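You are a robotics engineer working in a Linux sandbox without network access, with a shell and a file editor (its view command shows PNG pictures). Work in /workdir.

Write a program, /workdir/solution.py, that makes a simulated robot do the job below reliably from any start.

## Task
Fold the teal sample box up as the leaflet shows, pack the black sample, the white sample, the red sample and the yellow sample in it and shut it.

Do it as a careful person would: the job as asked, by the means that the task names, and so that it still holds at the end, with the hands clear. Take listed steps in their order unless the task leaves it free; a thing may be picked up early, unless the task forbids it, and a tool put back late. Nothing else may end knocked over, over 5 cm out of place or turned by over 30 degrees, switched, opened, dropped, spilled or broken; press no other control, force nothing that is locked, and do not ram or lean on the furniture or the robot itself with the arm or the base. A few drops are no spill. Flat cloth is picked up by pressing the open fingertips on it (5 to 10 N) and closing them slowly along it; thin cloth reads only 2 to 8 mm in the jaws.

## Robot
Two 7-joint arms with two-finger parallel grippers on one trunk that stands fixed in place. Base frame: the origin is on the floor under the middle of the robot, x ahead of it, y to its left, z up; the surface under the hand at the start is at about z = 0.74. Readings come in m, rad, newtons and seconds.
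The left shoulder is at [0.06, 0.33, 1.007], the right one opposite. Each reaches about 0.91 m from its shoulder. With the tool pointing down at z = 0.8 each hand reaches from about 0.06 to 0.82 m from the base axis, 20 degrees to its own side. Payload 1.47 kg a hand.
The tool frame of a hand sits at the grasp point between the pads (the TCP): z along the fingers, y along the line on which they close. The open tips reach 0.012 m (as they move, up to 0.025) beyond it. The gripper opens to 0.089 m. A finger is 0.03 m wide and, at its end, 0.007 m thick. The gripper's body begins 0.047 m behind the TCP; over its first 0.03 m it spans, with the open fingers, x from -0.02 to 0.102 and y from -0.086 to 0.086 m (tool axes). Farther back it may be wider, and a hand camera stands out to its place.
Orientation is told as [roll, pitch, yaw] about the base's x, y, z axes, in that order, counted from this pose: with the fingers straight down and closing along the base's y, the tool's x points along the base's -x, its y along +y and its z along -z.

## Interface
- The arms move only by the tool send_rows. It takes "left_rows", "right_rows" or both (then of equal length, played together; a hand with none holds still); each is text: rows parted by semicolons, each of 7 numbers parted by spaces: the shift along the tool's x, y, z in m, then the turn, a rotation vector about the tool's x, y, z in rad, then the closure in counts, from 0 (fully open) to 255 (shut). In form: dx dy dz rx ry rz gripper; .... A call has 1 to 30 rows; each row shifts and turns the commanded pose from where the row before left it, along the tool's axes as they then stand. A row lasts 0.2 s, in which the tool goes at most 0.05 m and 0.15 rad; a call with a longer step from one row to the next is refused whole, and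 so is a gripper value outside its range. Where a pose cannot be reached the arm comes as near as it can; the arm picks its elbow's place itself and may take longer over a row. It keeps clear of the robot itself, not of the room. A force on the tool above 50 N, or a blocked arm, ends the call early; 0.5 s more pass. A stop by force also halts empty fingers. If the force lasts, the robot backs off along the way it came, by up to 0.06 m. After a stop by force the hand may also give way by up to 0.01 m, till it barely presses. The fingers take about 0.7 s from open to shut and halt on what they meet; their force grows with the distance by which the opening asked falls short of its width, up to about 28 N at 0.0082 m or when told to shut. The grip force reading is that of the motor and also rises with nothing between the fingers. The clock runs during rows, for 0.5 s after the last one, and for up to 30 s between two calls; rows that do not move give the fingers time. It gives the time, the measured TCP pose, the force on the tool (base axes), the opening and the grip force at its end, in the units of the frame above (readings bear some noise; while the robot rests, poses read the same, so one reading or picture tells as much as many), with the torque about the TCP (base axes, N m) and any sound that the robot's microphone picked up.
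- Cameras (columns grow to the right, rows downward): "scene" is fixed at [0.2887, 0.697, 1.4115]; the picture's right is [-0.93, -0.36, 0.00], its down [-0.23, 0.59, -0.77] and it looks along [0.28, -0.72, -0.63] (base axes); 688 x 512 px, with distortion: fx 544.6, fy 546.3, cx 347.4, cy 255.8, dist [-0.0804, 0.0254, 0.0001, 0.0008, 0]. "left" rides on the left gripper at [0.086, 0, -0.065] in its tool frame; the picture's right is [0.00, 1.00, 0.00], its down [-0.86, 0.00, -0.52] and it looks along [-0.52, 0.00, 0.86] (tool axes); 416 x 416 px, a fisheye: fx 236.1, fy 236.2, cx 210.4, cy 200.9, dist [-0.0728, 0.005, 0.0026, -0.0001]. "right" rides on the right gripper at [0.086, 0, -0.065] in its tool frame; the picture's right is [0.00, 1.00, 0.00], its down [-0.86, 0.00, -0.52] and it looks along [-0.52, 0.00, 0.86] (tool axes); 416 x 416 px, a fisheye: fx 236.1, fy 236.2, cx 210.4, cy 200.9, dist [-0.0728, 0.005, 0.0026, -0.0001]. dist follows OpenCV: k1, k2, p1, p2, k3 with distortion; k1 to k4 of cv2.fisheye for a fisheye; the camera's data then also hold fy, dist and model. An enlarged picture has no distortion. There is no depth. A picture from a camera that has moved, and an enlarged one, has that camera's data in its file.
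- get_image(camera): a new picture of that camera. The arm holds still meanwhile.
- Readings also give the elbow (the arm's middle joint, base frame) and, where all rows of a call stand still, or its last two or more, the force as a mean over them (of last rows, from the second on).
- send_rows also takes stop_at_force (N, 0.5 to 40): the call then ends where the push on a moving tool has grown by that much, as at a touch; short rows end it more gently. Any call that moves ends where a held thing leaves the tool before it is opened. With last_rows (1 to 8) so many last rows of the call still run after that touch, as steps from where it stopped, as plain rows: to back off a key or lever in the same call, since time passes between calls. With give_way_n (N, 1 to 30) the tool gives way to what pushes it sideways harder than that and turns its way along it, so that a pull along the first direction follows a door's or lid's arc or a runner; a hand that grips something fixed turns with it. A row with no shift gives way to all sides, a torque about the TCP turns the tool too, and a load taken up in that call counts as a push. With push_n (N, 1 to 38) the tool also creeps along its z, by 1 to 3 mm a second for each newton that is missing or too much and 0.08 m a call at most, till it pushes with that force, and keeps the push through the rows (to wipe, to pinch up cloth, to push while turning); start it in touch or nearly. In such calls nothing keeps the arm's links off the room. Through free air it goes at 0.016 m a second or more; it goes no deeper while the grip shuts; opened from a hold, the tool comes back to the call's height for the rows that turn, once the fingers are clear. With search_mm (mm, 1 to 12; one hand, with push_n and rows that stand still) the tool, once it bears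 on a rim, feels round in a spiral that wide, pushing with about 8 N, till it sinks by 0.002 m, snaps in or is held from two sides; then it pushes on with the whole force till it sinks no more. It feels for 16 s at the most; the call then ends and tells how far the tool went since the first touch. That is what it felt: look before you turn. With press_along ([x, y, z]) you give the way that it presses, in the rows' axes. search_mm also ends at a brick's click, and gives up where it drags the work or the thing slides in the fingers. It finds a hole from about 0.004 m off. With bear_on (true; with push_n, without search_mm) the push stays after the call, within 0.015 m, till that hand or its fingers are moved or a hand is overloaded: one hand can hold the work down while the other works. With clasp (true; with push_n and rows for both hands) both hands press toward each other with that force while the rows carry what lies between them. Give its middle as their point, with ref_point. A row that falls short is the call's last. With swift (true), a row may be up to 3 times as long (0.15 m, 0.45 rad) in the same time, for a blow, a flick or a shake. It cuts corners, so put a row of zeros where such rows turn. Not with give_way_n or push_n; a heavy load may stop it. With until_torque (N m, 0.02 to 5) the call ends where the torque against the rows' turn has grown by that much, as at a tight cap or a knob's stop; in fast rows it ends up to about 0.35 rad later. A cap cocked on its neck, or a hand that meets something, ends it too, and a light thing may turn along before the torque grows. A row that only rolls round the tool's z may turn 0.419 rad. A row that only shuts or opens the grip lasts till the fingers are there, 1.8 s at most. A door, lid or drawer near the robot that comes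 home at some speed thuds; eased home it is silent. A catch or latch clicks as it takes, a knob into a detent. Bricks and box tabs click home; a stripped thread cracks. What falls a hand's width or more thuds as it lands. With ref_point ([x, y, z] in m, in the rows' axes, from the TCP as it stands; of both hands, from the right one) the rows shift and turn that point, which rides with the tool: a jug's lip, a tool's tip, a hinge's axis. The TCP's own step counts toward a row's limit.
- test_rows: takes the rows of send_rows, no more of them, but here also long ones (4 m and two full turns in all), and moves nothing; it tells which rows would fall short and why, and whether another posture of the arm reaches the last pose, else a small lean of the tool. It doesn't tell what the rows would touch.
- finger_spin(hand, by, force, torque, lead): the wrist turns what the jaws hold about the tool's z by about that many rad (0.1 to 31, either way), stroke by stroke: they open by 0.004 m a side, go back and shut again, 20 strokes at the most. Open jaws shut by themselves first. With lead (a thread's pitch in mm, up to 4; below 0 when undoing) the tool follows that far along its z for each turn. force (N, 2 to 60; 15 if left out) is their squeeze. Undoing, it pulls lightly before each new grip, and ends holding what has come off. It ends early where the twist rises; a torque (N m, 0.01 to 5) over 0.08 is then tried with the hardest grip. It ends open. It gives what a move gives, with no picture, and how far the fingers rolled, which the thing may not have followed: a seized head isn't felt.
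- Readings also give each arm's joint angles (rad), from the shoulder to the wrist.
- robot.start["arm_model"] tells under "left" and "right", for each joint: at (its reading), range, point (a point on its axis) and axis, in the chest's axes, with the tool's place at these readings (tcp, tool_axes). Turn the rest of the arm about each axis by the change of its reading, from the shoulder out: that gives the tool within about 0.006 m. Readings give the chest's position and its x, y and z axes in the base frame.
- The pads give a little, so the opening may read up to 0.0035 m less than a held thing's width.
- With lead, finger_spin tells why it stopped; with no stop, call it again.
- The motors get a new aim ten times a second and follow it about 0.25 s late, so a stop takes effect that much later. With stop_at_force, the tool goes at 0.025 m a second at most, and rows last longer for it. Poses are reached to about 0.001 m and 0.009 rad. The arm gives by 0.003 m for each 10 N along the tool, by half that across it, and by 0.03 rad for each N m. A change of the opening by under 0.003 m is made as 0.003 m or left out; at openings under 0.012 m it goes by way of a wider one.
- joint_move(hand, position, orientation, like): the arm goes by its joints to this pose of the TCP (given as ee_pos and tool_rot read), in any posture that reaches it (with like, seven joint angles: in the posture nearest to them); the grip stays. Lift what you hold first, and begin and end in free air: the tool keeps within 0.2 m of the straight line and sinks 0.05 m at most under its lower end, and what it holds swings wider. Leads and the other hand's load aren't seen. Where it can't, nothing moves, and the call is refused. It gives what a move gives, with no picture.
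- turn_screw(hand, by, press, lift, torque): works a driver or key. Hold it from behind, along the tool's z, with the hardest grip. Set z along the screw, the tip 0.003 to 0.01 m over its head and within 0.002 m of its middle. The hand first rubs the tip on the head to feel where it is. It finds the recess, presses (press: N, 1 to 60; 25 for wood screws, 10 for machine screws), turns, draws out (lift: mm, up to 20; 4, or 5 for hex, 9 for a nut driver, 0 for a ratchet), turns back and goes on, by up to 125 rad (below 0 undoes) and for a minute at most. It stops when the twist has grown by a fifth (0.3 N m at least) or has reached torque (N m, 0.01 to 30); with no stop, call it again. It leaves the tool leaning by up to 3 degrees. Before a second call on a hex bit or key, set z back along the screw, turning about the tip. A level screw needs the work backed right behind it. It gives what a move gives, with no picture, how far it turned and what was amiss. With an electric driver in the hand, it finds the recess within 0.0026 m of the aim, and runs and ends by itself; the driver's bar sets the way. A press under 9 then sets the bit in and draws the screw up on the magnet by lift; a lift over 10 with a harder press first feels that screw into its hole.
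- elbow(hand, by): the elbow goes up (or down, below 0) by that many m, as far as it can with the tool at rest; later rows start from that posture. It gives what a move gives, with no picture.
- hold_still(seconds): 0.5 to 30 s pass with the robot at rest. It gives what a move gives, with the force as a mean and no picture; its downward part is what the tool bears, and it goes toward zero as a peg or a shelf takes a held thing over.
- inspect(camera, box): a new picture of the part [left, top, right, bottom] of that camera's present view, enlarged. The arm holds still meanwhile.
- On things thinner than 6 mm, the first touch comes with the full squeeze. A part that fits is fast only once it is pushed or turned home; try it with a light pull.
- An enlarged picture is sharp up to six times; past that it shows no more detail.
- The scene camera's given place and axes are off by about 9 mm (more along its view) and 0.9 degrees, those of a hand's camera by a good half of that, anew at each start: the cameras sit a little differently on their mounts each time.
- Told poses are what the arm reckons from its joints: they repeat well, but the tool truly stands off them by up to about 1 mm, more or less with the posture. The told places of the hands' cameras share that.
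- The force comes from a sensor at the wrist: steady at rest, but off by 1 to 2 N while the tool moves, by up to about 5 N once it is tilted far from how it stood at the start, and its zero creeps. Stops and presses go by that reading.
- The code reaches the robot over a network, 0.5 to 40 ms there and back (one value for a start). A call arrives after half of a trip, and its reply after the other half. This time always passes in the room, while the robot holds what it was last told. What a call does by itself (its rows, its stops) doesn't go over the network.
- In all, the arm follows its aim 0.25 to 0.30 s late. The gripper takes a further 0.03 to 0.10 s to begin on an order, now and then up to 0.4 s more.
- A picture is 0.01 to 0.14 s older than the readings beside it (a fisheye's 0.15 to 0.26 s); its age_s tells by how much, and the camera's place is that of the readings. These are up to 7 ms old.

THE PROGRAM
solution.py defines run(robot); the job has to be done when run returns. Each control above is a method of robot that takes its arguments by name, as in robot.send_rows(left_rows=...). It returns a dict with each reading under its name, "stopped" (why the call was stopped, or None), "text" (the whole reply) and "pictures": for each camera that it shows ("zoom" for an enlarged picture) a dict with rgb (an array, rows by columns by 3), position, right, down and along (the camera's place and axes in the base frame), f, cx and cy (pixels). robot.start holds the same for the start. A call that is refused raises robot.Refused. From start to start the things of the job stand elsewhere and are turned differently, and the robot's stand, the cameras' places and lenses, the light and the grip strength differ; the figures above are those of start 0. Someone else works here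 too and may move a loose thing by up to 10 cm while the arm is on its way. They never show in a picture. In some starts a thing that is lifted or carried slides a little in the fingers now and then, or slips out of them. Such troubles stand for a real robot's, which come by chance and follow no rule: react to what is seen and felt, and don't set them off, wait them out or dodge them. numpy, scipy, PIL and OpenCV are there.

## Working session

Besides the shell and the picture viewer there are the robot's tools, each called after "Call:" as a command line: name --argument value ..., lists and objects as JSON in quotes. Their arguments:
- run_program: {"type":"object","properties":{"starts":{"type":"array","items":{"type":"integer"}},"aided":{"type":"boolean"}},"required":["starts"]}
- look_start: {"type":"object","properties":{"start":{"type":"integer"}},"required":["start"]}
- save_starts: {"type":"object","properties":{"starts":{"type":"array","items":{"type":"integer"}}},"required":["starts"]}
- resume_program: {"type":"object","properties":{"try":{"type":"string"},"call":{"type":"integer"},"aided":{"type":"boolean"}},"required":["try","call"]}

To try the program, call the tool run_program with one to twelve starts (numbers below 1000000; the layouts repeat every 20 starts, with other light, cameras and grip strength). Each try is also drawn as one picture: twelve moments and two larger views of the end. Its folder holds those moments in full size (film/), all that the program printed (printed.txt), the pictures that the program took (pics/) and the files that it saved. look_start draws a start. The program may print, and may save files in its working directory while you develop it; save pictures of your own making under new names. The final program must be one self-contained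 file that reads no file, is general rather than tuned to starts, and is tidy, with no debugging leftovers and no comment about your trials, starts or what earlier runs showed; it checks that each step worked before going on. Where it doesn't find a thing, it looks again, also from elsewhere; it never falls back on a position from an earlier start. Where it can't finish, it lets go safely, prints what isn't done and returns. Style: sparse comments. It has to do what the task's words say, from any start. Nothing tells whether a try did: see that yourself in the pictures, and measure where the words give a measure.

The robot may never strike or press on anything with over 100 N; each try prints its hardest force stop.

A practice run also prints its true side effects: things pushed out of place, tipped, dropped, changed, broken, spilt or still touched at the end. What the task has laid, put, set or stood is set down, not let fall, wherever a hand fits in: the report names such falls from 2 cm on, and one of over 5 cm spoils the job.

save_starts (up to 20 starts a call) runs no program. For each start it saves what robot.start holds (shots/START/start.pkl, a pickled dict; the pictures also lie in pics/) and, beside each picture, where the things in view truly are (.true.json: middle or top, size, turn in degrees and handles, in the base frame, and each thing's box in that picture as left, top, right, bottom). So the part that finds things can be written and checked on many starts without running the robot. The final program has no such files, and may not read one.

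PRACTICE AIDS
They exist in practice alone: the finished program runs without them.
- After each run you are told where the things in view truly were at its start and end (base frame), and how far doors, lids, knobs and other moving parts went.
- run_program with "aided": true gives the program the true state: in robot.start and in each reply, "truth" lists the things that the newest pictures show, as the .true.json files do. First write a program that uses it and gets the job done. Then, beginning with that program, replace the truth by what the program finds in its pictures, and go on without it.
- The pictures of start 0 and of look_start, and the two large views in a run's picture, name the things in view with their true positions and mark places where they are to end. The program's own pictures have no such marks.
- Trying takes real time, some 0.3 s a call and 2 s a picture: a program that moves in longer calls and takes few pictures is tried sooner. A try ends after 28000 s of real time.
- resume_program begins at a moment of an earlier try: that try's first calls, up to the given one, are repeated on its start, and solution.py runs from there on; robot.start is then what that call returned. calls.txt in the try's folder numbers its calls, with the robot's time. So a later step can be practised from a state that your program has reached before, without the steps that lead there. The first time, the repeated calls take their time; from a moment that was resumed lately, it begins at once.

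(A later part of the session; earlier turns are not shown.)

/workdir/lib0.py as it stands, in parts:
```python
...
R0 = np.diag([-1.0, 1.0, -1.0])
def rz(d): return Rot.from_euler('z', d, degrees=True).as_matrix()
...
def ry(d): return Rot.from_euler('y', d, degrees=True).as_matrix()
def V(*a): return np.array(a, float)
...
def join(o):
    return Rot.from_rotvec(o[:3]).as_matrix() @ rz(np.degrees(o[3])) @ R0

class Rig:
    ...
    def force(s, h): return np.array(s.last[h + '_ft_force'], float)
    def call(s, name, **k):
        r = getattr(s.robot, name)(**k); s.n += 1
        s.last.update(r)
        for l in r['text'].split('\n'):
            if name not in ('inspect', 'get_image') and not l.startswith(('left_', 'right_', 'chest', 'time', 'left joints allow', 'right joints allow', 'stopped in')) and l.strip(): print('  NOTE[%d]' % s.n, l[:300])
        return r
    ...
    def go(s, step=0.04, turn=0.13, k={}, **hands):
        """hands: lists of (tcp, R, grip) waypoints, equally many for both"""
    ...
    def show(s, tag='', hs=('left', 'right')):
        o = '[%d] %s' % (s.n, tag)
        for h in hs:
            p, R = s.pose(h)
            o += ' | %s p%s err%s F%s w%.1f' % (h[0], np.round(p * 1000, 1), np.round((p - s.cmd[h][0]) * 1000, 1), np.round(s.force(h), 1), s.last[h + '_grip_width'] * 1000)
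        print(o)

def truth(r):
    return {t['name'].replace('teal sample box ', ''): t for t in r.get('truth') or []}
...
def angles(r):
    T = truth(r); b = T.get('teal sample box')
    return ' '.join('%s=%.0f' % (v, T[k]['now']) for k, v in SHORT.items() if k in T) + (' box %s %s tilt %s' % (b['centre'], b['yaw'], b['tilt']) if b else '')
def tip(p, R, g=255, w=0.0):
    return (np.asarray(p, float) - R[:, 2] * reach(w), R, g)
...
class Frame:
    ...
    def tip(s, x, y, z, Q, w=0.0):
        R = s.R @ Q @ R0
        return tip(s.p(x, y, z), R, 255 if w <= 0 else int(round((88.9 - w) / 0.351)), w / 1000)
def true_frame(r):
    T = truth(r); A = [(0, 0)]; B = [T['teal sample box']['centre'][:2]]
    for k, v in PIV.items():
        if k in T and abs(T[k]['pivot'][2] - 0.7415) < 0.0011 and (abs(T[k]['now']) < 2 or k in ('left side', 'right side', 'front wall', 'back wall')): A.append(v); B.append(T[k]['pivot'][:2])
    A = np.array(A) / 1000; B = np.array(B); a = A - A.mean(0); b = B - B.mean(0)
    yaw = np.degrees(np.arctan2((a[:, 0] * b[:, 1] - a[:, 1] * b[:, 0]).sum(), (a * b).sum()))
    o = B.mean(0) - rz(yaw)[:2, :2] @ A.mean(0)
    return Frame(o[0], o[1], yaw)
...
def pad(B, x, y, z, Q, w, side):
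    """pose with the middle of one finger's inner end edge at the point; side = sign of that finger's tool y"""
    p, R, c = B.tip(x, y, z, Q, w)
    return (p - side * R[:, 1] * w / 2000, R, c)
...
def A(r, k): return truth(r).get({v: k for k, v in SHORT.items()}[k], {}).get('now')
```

```bash
cd /workdir && ls && cat lib0.py && cat e4.py
```

```text
cam.py
e1.py
e2.py
e3.py
e4.py
geo.py
lib0.py
mont.py
pics
runs
shots
solution.py
start0
v
import numpy as np, cv2, json
from scipy.spatial.transform import Rotation as Rot

R0 = np.diag([-1.0, 1.0, -1.0])
def rz(d): return Rot.from_euler('z', d, degrees=True).as_matrix()
def rx(d): return Rot.from_euler('x', d, degrees=True).as_matrix()
def ry(d): return Rot.from_euler('y', d, degrees=True).as_matrix()
def V(*a): return np.array(a, float)
def reach(w):
    y = w / 2 + 0.026003 - 0.035
    return 0.012 + np.sqrt(0.055 ** 2 - y * y) - 0.042039

def split(h, R):
    z = -R[:, 2]; ax = np.cross([0, 0, 1], z); n = np.linalg.norm(ax)
    t = ax / n * np.arctan2(n, z[2]) if n > 1e-9 else np.zeros(3)
    M = Rot.from_rotvec(-t).as_matrix() @ R @ R0
    y = np.degrees(np.arctan2(M[1, 0], M[0, 0]))
    y = (y + 35) % 360 - 35 if h == 'left' else -((-y + 35) % 360 - 35)
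    return np.r_[t, np.radians(y)]
def join(o):
    return Rot.from_rotvec(o[:3]).as_matrix() @ rz(np.degrees(o[3])) @ R0

class Rig:
    def __init__(s, robot):
        s.robot = robot; s.last = dict(robot.start); s.cmd = {}; s.grip = {}
        for h in ('left', 'right'):
            s.cmd[h] = s.pose(h)
            s.grip[h] = 0 if s.last[h + '_grip_width'] > 0.085 else 255
        s.n = 0
    def pose(s, h):
        return (np.array(s.last[h + '_ee_pos'], float),
                Rot.from_euler('xyz', s.last[h + '_tool_rot']).as_matrix() @ R0)
    def force(s, h): return np.array(s.last[h + '_ft_force'], float)
    def call(s, name, **k):
        r = getattr(s.robot, name)(**k); s.n += 1
        s.last.update(r)
        for l in r['text'].split('\n'):
            if name not in ('inspect', 'get_image') and not l.startswith(('left_', 'right_', 'chest', 'time', 'left joints allow', 'right joints allow', 'stopped in')) and l.strip(): print('  NOTE[%d]' % s.n, l[:300])
        return r
    def rows(s, h, path):
        p, R = s.cmd[h]; out = []
        for q, Q, g in path:
            d = R.T @ (q - p); w = Rot.from_matrix(R.T @ Q).as_rotvec()
            out.append(' '.join('%.5f' % v for v in (*d, *w)) + ' %d' % g)
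            p, R = q, Q
        return '; '.join(out)
    def play(s, paths, **k):
        n = max(len(p) for p in paths.values()); r = None
        paths = {h: p + [p[-1]] * (n - len(p)) for h, p in paths.items()}
        for i in range(0, n, 30):
            r = s.call('send_rows', **{h + '_rows': s.rows(h, p[i:i + 30]) for h, p in paths.items()}, **k)
            for h, p in paths.items():
                q, Q, g = p[i:i + 30][-1]; s.cmd[h] = (q, Q); s.grip[h] = g
            if r['stopped']:
                'as much as was asked' in r['stopped'] or print('  STOP', r['stopped'][:150])
                for h in paths: s.cmd[h] = s.pose(h)
                break
        return r
    def go(s, step=0.04, turn=0.13, k={}, **hands):
        """hands: lists of (tcp, R, grip) waypoints, equally many for both"""
        hands = {h: (w if isinstance(w, list) else [w]) for h, w in hands.items()}
        paths = {h: [] for h in hands}; at = {h: (*s.cmd[h], s.grip[h]) for h in hands}
        for i in range(max(len(w) for w in hands.values())):
            to = {h: w[min(i, len(w) - 1)] for h, w in hands.items()}
            o0 = {h: split(h, at[h][1]) for h in hands}; rv = {h: split(h, to[h][1]) - o0[h] for h in hands}
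            n = int(np.ceil(max(max(np.linalg.norm(to[h][0] - at[h][0]) / step, (np.linalg.norm(rv[h][:3]) + abs(rv[h][3])) / turn, 1e-6) for h in hands)))
            for h in hands:
                for j in range(1, n + 1):
                    f = j / n
                    paths[h].append((at[h][0] + f * (to[h][0] - at[h][0]), join(o0[h] + f * rv[h]), to[h][2]))
            at = to
        return s.play(paths, **k)
    def show(s, tag='', hs=('left', 'right')):
        o = '[%d] %s' % (s.n, tag)
        for h in hs:
            p, R = s.pose(h)
            o += ' | %s p%s err%s F%s w%.1f' % (h[0], np.round(p * 1000, 1), np.round((p - s.cmd[h][0]) * 1000, 1), np.round(s.force(h), 1), s.last[h + '_grip_width'] * 1000)
        print(o)

def truth(r):
    return {t['name'].replace('teal sample box ', ''): t for t in r.get('truth') or []}
SHORT = {'left side': 'LS', 'right side': 'RS', 'left front ear': 'LFE', 'right front ear': 'RFE', 'left back ear': 'LBE', 'right back ear': 'RBE',
         'front wall': 'FW', 'wall top': 'WT', 'inner wall': 'IW', 'back wall': 'BW', 'lid': 'LID', 'left lid wing': 'LW', 'right lid wing': 'RW', 'lid flap': 'FL'}
def angles(r):
    T = truth(r); b = T.get('teal sample box')
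    return ' '.join('%s=%.0f' % (v, T[k]['now']) for k, v in SHORT.items() if k in T) + (' box %s %s tilt %s' % (b['centre'], b['yaw'], b['tilt']) if b else '')
def tip(p, R, g=255, w=0.0):
    return (np.asarray(p, float) - R[:, 2] * reach(w), R, g)
TZ = 0.740
PIV = {'back wall': (0, 76.5), 'front wall': (0, -76.5), 'left back ear': (-111, 73.2), 'left front ear': (-111, -73.2), 'right back ear': (111, 73.2), 'right front ear': (111, -73.2),
       'left lid wing': (-82, 196.2), 'right lid wing': (82, 196.2), 'left side': (-86.3, 0), 'right side': (86.3, 0), 'lid': (0, 124.6), 'lid flap': (0, 267.7), 'wall top': (0, -124.5), 'inner wall': (0, -131.3)}
class Frame:
    def __init__(s, x, y, yaw): s.o = V(x, y, TZ); s.yaw = yaw; s.R = rz(yaw)
    def p(s, x, y, z): return s.o + s.R @ V(x, y, z) / 1000
    def inv(s, p): return s.R.T @ (np.asarray(p) - s.o) * 1000
    def tip(s, x, y, z, Q, w=0.0):
        R = s.R @ Q @ R0
        return tip(s.p(x, y, z), R, 255 if w <= 0 else int(round((88.9 - w) / 0.351)), w / 1000)
def true_frame(r):
    T = truth(r); A = [(0, 0)]; B = [T['teal sample box']['centre'][:2]]
    for k, v in PIV.items():
        if k in T and abs(T[k]['pivot'][2] - 0.7415) < 0.0011 and (abs(T[k]['now']) < 2 or k in ('left side', 'right side', 'front wall', 'back wall')): A.append(v); B.append(T[k]['pivot'][:2])
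    A = np.array(A) / 1000; B = np.array(B); a = A - A.mean(0); b = B - B.mean(0)
    yaw = np.degrees(np.arctan2((a[:, 0] * b[:, 1] - a[:, 1] * b[:, 0]).sum(), (a * b).sum()))
    o = B.mean(0) - rz(yaw)[:2, :2] @ A.mean(0)
    return Frame(o[0], o[1], yaw)
def project(p,P):
    d=np.asarray(P,float)-np.asarray(p['position'])
    x,y,z=d@np.asarray(p['right']),d@np.asarray(p['down']),d@np.asarray(p['along'])
    ok=z>1e-3; z=np.where(ok,z,1e-3)
    a,b=x/z,y/z; k=p.get('dist')
    if k is not None and p.get('model')=='fisheye':
        r=np.hypot(a,b)+1e-12; t=np.arctan(r)
        s=t*(1+k[0]*t**2+k[1]*t**4+k[2]*t**6+k[3]*t**8)/r; a,b=a*s,b*s
    elif k is not None:
        r2=a*a+b*b; ok=ok&(r2<1.5); s=1+k[0]*r2+k[1]*r2**2+k[4]*r2**3
        a,b=a*s+2*k[2]*a*b+k[3]*(r2+2*a*a),b*s+k[2]*(r2+2*b*b)+2*k[3]*a*b
    u=p['f']*a+p['cx']; v=p.get('fy',p['f'])*b+p['cy']
    return np.where(ok,u,-1e4),np.where(ok,v,-1e4)
def zoom(g, P, half=0.05, cam='scene', p=None):
    p = p or g.robot.start['pictures']['scene']
    u, v = project(p, P); s = p['f'] * half / np.linalg.norm(np.asarray(P) - p['position'])
    H, W = p['rgb'].shape[:2]
    return g.call('inspect', camera=cam, box=[int(max(0, u - s * W / H)), int(max(0, v - s)), int(min(W, u + s * W / H)), int(min(H, v + s))])
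def pad(B, x, y, z, Q, w, side):
    """pose with the middle of one finger's inner end edge at the point; side = sign of that finger's tool y"""
    p, R, c = B.tip(x, y, z, Q, w)
    return (p - side * R[:, 1] * w / 2000, R, c)
def bear(g, h, n, rows=8):
    R = g.cmd[h][1]
    r = g.play({h: [(*g.cmd[h], g.grip[h])] * rows}, push_n=n, bear_on=True, press_along=list(R.T @ V(0, 0, -1)))
    g.cmd[h] = g.pose(h)
    return r
def ang(r, *ks):
    T = truth(r); inv = {v: k for k, v in SHORT.items()}
    return ' '.join('%s=%s' % (k, T[inv[k]]['now'] if inv[k] in T else '?') for k in ks)
def A(r, k): return truth(r).get({v: k for k, v in SHORT.items()}[k], {}).get('now')
def run(robot):
    g = Rig(robot); B = true_frame(robot.start); I = np.eye(3)
    g.go(right=(V(0.35, -0.25, 0.9), rz(90) @ R0, 255))
    Y = -35
    def at(a, t, low, d):
        a_ = np.radians(a); Q = ry(-t) @ rz(90)
        rad = 48.4 - d
        c = V(-86.3 - rad * np.cos(a_) - 1.5 * np.sin(a_), 1.5 + rad * np.sin(a_) - 1.5 * np.cos(a_))
        c = c + low * V(np.sin(np.radians(t)), -np.cos(np.radians(t)))
        return pad(B, c[0] - 7, Y, c[1], Q, 0, 1)
    g.go(right=B.tip(-160, Y, 40, rz(90))); g.go(right=at(0, 15, 7, -8))
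    log = []
    for a in (0, 3, 6, 10, 15, 20, 30, 40, 50):
        r = g.go(right=at(a, 15, 7, 4), step=0.003); F = g.force('right'); log.append('%d:%s(%.1f,%.1f)' % (a, A(r, 'LS'), F[0], F[2]))
    r = g.go(right=B.tip(-160, Y, 30, rz(90)), step=0.006); print(' '.join(log), 'released', A(r, 'LS'))
    if A(r, 'LS') < 15: return
    def at(a, rad=33):
        a_ = np.radians(a)
        return pad(B, -86.3 - rad * np.cos(a_) - 1.5 * np.sin(a_) - 7, Y, 1.5 + rad * np.sin(a_) - 1.5 * np.cos(a_), ry(-15) @ rz(90), 0, 1)
    g.go(right=pad(B, -150, Y, 18, ry(-15) @ rz(90), 0, 1)); a0 = 35
    for top in (75, 95, 115, 135):
        log = []
        for a in np.arange(a0, top + 1, 10):
            r = g.go(right=at(a), step=0.004); F = g.force('right'); log.append('%d:%s(%.1f,%.1f)' % (a, A(r, 'LS'), F[0], F[2]))
        r = g.go(right=[at(a - 15), at(a - 40)], step=0.006); a0 = a - 10
        print(' '.join(log), 'released', A(r, 'LS'))
    r = g.call('hold_still', seconds=25); print('25s', angles(r))
```

View /workdir/start0/pics/000_scene.png

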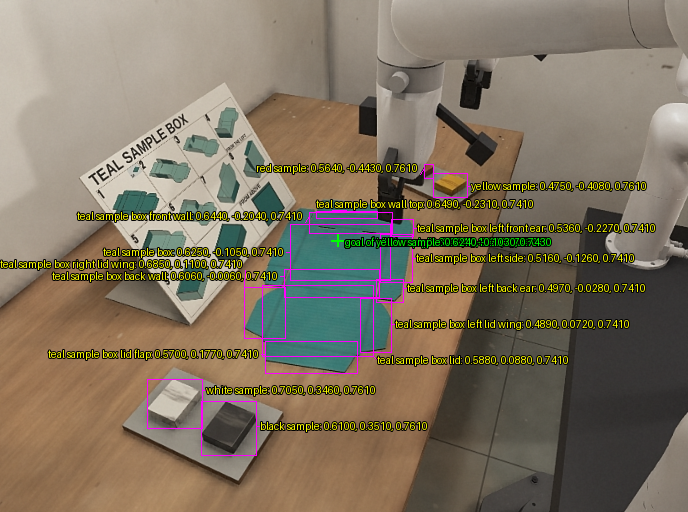

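```bash
cd /workdir && cat > e5.py <<'EOF'
def run(robot):
    g = Rig(robot); B = true_frame(robot.start); I = np.eye(3)
    g.go(right=(V(0.35, -0.25, 0.9), rz(90) @ R0, 255))
    Y = -35
    def at(a, t, low, d):
        a_ = np.radians(a); Q = ry(-t) @ rz(90)
        rad = 48.4 - d
        c = V(-86.3 - rad * np.cos(a_) - 1.5 * np.sin(a_), 1.5 + rad * np.sin(a_) - 1.5 * np.cos(a_))
        c = c + low * V(np.sin(np.radians(t)), -np.cos(np.radians(t)))
        return pad(B, c[0] - 7, Y, c[1], Q, 0, 1)
    g.go(right=B.tip(-160, Y, 40, rz(90))); g.go(right=at(0, 15, 7, -8))
    log = []
    for a in (0, 3, 6, 10, 15, 20, 30, 40, 50, 60, 70):
        r = g.go(right=at(a, 15, 7, 4), step=0.003); F = g.force('right'); log.append('%d:%s(%.1f,%.1f)' % (a, A(r, 'LS'), F[0], F[2]))
    def at(a, rad=33):
        a_ = np.radians(a)
        return pad(B, -86.3 - rad * np.cos(a_) - 1.5 * np.sin(a_) - 7, Y, 1.5 + rad * np.sin(a_) - 1.5 * np.cos(a_), ry(-15) @ rz(90), 0, 1)
    r = g.go(right=[at(40, 45), at(20, 50)], step=0.006); print(' '.join(log), 'released', A(r, 'LS'))
    a0 = 60
    for top in (90, 105, 120, 135):
        log = []
        for a in np.arange(a0, top + 1, 15):
            r = g.go(right=at(a), step=0.004); F = g.force('right'); log.append('%d:%s(%.1f,%.1f)' % (a, A(r, 'LS'), F[0], F[2]))
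        r = g.go(right=[at(a - 15), at(a - 40), at(a-60)], step=0.006); a0 = a - 15
        print(' '.join(log), 'released', A(r, 'LS'))
    r = g.call('hold_still', seconds=25); print('25s', angles(r))
    print(json.dumps(truth(r).get('left side')))
EOF
cat lib0.py e5.py > solution.py
```

```text
(no output)
```

Call:
resume_program --try "runs/013_start7" --call 9 --aided true

```text
start 7: the program ran to its end; ended at 94 s after 32 calls; force stops 0; side effects: sample box is still touched; sample box left side is still touched; picture: runs/015_start7/film.png
truly, at the start (base frame, m): teal sample box middle [0.582, -0.102, 0.741], turned -1.0 degrees; black sample middle [0.731, 0.239, 0.761], turned -7.0 degrees; teal sample box inside top [0.582, -0.1, 0.743], turned -1.0 degrees; white sample middle [0.742, 0.334, 0.761], turned -7.0 degrees; red sample middle [0.716, -0.438, 0.761], turned 122.0 degrees; yellow sample middle [0.634, -0.489, 0.761], turned 122.0 degrees; teal sample box left lid wing middle [0.484, 0.098, 0.741], turned to 0.0 degrees (shut 90.0, open 0.0); teal sample box left back ear middle [0.473, -0.001, 0.741], turned to 0.0 degrees (shut 90.0, open 0.0); teal sample box lid middle [0.584, 0.094, 0.741], turned to 0.0 degrees (shut 90.0, open 0.0); teal sample box left front ear middle [0.471, -0.203, 0.741], turned to -0.0 degrees (shut 90.0, open 0.0); teal sample box back wall middle [0.583, -0.001, 0.741], turned to -0.0 degrees (shut 90.0, open 0.0); teal sample box lid flap middle [0.585, 0.185, 0.741], turned to 0.0 degrees (shut 90.0, open 0.0); teal sample box left side middle [0.472, -0.101, 0.741], turned to 0.0 degrees (shut 90.0, open 0.0); teal sample box inner wall middle [0.581, -0.257, 0.741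], turned to 0.0 degrees (shut 90.0, open 0.0); teal sample box wall top middle [0.581, -0.23, 0.741], turned to -0.0 degrees (shut 90.0, open 0.0); teal sample box front wall middle [0.581, -0.203, 0.741], turned to -0.0 degrees (shut 90.0, open 0.0)
truly, at the end (base frame, m): teal sample box middle [0.49, -0.062, 0.741], turned 0.0 degrees; black sample middle [0.731, 0.239, 0.761], turned -7.0 degrees; teal sample box inside top [0.49, -0.06, 0.743], turned 0.0 degrees; white sample middle [0.742, 0.334, 0.761], turned -7.0 degrees; red sample middle [0.716, -0.438, 0.761], turned 122.0 degrees; yellow sample middle [0.634, -0.489, 0.761], turned 122.0 degrees; teal sample box left side middle [0.397, -0.061, 0.765], turned to 74.9 degrees (shut 90.0, open 0.0); teal sample box back wall middle [0.491, 0.039, 0.742], turned to 0.0 degrees (shut 90.0, open 0.0); teal sample box left front ear middle [0.396, -0.164, 0.765], turned to 0.0 degrees (shut 90.0, open 0.0); teal sample box right back ear middle [0.601, 0.037, 0.742], turned to 0.5 degrees (shut 90.0, open 0.0); teal sample box right side middle [0.601, -0.063, 0.742], turned to 0.1 degrees (shut 90.0, open 0.0); teal sample box left back ear middle [0.398, 0.039, 0.765], turned to 0.0 degrees (shut 90.0, open 0.0); teal sample box front wall middle [0.489, -0.163, 0.742], turned to 0.0 degrees (shut 90.0, open 0.0); teal sample box lid middle [0.492, 0.134, 0.742], turned to -0.0 degrees (shut 90.0, open 0.0); teal sample box wall top middle [0.489, -0.19, 0.742], turned to -0.0 degrees (shut 90.0, open 0.0); teal sample box right lid wing middle [0.592, 0.136, 0.742], turned to 0.0 degrees (shut 90.0, open 0.0)
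truly, parts that move: teal sample box left lid wing turns from 90 (shut) to 0 (open) degrees: 0 at the start, 0 to 0 on the way, 0 at the end; teal sample box left back ear turns from 90 (shut) to 0 (open) degrees: 0 at the start, 0 to 0 on the way, 0 at the end; teal sample box lid turns from 90 (shut) to 0 (open) degrees: 0 at the start, -0.1 to 0 on the way, -0 at the end; teal sample box left front ear turns from 90 (shut) to 0 (open) degrees: -0 at the start, -0 to -0 on the way, 0 at the end; teal sample box back wall turns from 90 (shut) to 0 (open) degrees: -0 at the start, -0 to 0.1 on the way, 0 at the end; teal sample box lid flap turns from 90 (shut) to 0 (open) degrees: 0 at the start, 0 to 0 on the way, 0 at the end; teal sample box left side turns from 90 (shut) to 0 (open) degrees: 0 at the start, -2 to 119.5 on the way, 74.9 at the end; teal sample box inner wall turns from 90 (shut) to 0 (open) degrees: 0 at the start, 0 to 0 on the way, -0 at the end
0:-2.0(-4.3,1.3) 3:-0.1(-4.7,0.6) 6:2.7(-2.4,-0.9) 10:5.5(-3.3,-1.3) 15:10.2(-3.0,-2.4) 20:14.3(-2.4,-3.5) 30:22.4(-3.8,-2.8) 40:31.4(-6.1,-1.4) 50:41.6(-5.7,-0.5) 60:52.1(-5.2,-0.1) 70:62.4(-5.4,1.9) released 28.3
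60:53.4(-12.6,10.9) 75:66.0(-11.0,13.8) 90:79.6(-7.9,16.0) released 32.3
75:64.4(-8.8,11.4) 90:76.0(-8.4,15.3) 105:90.0(-5.5,19.6) released 45.4
90:79.3(-4.7,9.3) 105:90.5(-5.1,13.5) 120:106.1(-0.9,12.0) released 61.7
105:94.3(-2.3,11.6) 120:106.4(-0.9,12.7) 135:119.5(-2.3,2.3) released 74.6
25s LS=75 RS=0 LFE=0 LBE=0 RBE=0 FW=0 WT=-0 BW=0 LID=-0 RW=0 box [0.49, -0.062, 0.741] 0.0 tilt 0
{"name": "teal sample box left side", "centre": [0.397, -0.061, 0.765], "moves": "turns", "axis": [0.01, 1.0, 0.0], "pivot": [0.403, -0.061, 0.741], "now": 74.9, "shut_open": [90.0, 0.0]}
```

```bash
cd /workdir && cat runs/015_start7/calls.txt | cut -c1-100 | tail -35; cat > e6.py <<'EOF'
def run(robot):
    g = Rig(robot); B = true_frame(robot.start); I = np.eye(3)
    print(angles(robot.start)); g.show()
    Y = -35
    def at(a, rad=38):
        a_ = np.radians(a)
        return pad(B, -86.3 - rad * np.cos(a_) - 1.5 * np.sin(a_) - 7 * (a < 125), Y, 1.5 + rad * np.sin(a_) - 1.5 * np.cos(a_), ry(-15) @ rz(90), 0, 1)
    def up(a): 
        p, R, c = at(a); return (p + V(-0.02, 0, 0.06), R, c)
    r = g.go(right=[at(50), at(20, 60)], step=0.006); print('released', A(r, 'LS'))
    for top, hold in ((135, 20), (150, 0), (165, 0), (178, 0), (178, 20)):
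        log = []
        g.go(right=at(40, 44), step=0.01)
        for a in list(np.arange(75, top, 15)) + [top]:
            r = g.go(right=at(a), step=0.004); F = g.force('right'); log.append('%d:%s(%.1f,%.1f)' % (a, A(r, 'LS'), F[0], F[2]))
        if hold:
            r = g.call('hold_still', seconds=hold); F = g.force('right'); log.append('held:%s(%.1f,%.1f)' % (A(r, 'LS'), F[0], F[2]))
        r = g.go(right=[at(b) for b in np.arange(top - 15, 40, -15)] + [at(30, 60)], step=0.006)
        print(' '.join(log), 'released', A(r, 'LS'))
    r = g.call('hold_still', seconds=25); print('25s', angles(r))
EOF
cat lib0.py e6.py > solution.py
```

```text
7 20.6 s send_rows
8 22.4 s send_rows
9 24.6 s send_rows
10 25.3 s send_rows
11 27.6 s send_rows
12 29.9 s send_rows
13 31.3 s send_rows
14 32.0 s send_rows
15 32.8 s send_rows
16 33.7 s send_rows
17 34.6 s send_rows
18 35.6 s send_rows
19 36.7 s send_rows
20 37.9 s send_rows
21 39.0 s send_rows
22 40.2 s send_rows
23 41.3 s send_rows
24 43.2 s send_rows
25 45.6 s send_rows
26 46.8 s send_rows
27 47.9 s send_rows
28 49.8 s send_rows
29 51.8 s send_rows
30 52.9 s send_rows
31 54.1 s send_rows
32 56.0 s send_rows
33 58.0 s send_rows
34 59.1 s send_rows
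35 60.2 s send_rows
36 62.2 s send_rows
37 64.1 s send_rows
38 65.3 s send_rows
39 66.4 s send_rows
40 68.4 s send_rows
41 93.9 s hold_still
```

Call:
resume_program --try "runs/015_start7" --call 40 --aided true

```text
start 7: the program ran to its end; ended at 212 s after 48 calls; force stops 0; side effects: sample box is still touched; picture: runs/016_start7/film.png
truly, at the start (base frame, m): teal sample box middle [0.582, -0.102, 0.741], turned -1.0 degrees; black sample middle [0.731, 0.239, 0.761], turned -7.0 degrees; teal sample box inside top [0.582, -0.1, 0.743], turned -1.0 degrees; white sample middle [0.742, 0.334, 0.761], turned -7.0 degrees; red sample middle [0.716, -0.438, 0.761], turned 122.0 degrees; yellow sample middle [0.634, -0.489, 0.761], turned 122.0 degrees; teal sample box left lid wing middle [0.484, 0.098, 0.741], turned to 0.0 degrees (shut 90.0, open 0.0); teal sample box left back ear middle [0.473, -0.001, 0.741], turned to 0.0 degrees (shut 90.0, open 0.0); teal sample box lid middle [0.584, 0.094, 0.741], turned to 0.0 degrees (shut 90.0, open 0.0); teal sample box left front ear middle [0.471, -0.203, 0.741], turned to -0.0 degrees (shut 90.0, open 0.0); teal sample box back wall middle [0.583, -0.001, 0.741], turned to -0.0 degrees (shut 90.0, open 0.0); teal sample box lid flap middle [0.585, 0.185, 0.741], turned to 0.0 degrees (shut 90.0, open 0.0); teal sample box left side middle [0.472, -0.101, 0.741], turned to 0.0 degrees (shut 90.0, open 0.0); teal sample box inner wall middle [0.581, -0.257, 0.741], turned to 0.0 degrees (shut 90.0, open 0.0); teal sample box wall top middle [0.581, -0.23, 0.741], turned to -0.0 degrees (shut 90.0, open 0.0); teal sample box front wall middle [0.581, -0.203, 0.741], turned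 to -0.0 degrees (shut 90.0, open 0.0)
truly, at the end (base frame, m): teal sample box middle [0.492, -0.063, 0.741], turned 1.0 degrees; black sample middle [0.731, 0.239, 0.761], turned -7.0 degrees; teal sample box inside top [0.492, -0.061, 0.743], turned 1.0 degrees; white sample middle [0.742, 0.334, 0.761], turned -7.0 degrees; red sample middle [0.716, -0.438, 0.761], turned 122.0 degrees; yellow sample middle [0.634, -0.489, 0.761], turned 122.0 degrees; teal sample box back wall middle [0.49, 0.038, 0.742], turned to 0.0 degrees (shut 90.0, open 0.0); teal sample box left side middle [0.408, -0.064, 0.766], turned to 96.8 degrees (shut 90.0, open 0.0); teal sample box left front ear middle [0.388, -0.158, 0.768], turned to -45.2 degrees (shut 90.0, open 0.0); teal sample box right back ear middle [0.601, 0.038, 0.742], turned to 0.5 degrees (shut 90.0, open 0.0); teal sample box right side middle [0.602, -0.062, 0.742], turned to 0.1 degrees (shut 90.0, open 0.0); teal sample box left back ear middle [0.388, 0.028, 0.768], turned to -45.3 degrees (shut 90.0, open 0.0); teal sample box lid middle [0.489, 0.133, 0.742], turned to -0.0 degrees (shut 90.0, open 0.0); teal sample box front wall middle [0.493, -0.164, 0.742], turned to 0.0 degrees (shut 90.0, open 0.0); teal sample box right lid wing middle [0.59, 0.137, 0.742], turned to 0.0 degrees (shut 90.0, open 0.0); teal sample box wall top middle [0.493, -0.191, 0.742], turned to -0.0 degrees (shut 90.0, open 0.0)
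truly, parts that move: teal sample box left lid wing turns from 90 (shut) to 0 (open) degrees: 0 at the start, 0 to 0 on the way, 0 at the end; teal sample box left back ear turns from 90 (shut) to 0 (open) degrees: 0 at the start, -78.9 to 0 on the way, -45.3 at the end; teal sample box lid turns from 90 (shut) to 0 (open) degrees: 0 at the start, -0.1 to 0 on the way, -0 at the end; teal sample box left front ear turns from 90 (shut) to 0 (open) degrees: -0 at the start, -78.9 to -0 on the way, -45.2 at the end; teal sample box back wall turns from 90 (shut) to 0 (open) degrees: -0 at the start, -0 to 0.1 on the way, 0 at the end; teal sample box lid flap turns from 90 (shut) to 0 (open) degrees: 0 at the start, 0 to 0 on the way, 0 at the end; teal sample box left side turns from 90 (shut) to 0 (open) degrees: 0 at the start, -2 to 161.7 on the way, 96.8 at the end; teal sample box inner wall turns from 90 (shut) to 0 (open) degrees: 0 at the start, 0 to 0 on the way, -0 at the end
LS=75 RS=0 LFE=0 LBE=0 RBE=0 FW=0 WT=-0 BW=0 LID=-0 RW=0 box [0.49, -0.062, 0.741] -1.0 tilt 0
[0]  | l p[504.6 -10.3 769.6] err[0. 0. 0.] F[ 2.1  2.5 21.2] w0.0 | r p[373.1 -91.7 796.2] err[0. 0. 0.] F[-1.   0.2 -0.2] w0.0
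released 60.3
75:75.6(-2.1,1.4) 90:88.7(-2.1,1.1) 105:101.4(-3.1,-0.5) 120:114.9(-3.1,2.5) 135:135.1(-5.6,1.9) held:135.5(-4.2,1.7) released 80.1
75:80.7(-0.7,0.7) 90:88.2(-1.1,0.1) 105:102.2(-1.8,0.2) 120:115.7(-1.4,1.8) 135:135.3(-4.8,1.8) 150:143.9(-10.8,9.8) released 82.4
75:82.9(-0.5,0.0) 90:88.5(-1.2,0.8) 105:101.8(-1.3,0.5) 120:115.7(-1.3,0.9) 135:136.3(-2.4,0.7) 150:144.9(-9.5,7.5) 165:154.8(-10.6,13.8) released 86.8
75:86.8(-0.3,0.2) 90:89.3(-0.5,0.5) 105:102.3(-1.2,0.2) 120:115.8(-1.7,0.7) 135:137.7(-2.1,0.7) 150:148.3(-4.6,4.9) 165:159.0(-6.5,9.8) 178:161.7(-14.6,27.5) released 91.9
75:91.9(-0.5,0.7) 90:91.9(-0.3,0.1) 105:102.7(-0.9,0.6) 120:115.7(-1.9,0.5) 135:137.1(-1.8,1.1) 150:148.4(-3.1,3.1) 165:159.0(-6.6,8.5) 178:161.7(-14.4,26.7) held:161.7(-12.5,26.0) released 96.8
25s LS=97 RS=0 LFE=-45 LBE=-45 RBE=0 FW=0 WT=-0 BW=0 LID=-0 RW=0 box [0.492, -0.063, 0.741] 1.0 tilt 0
```

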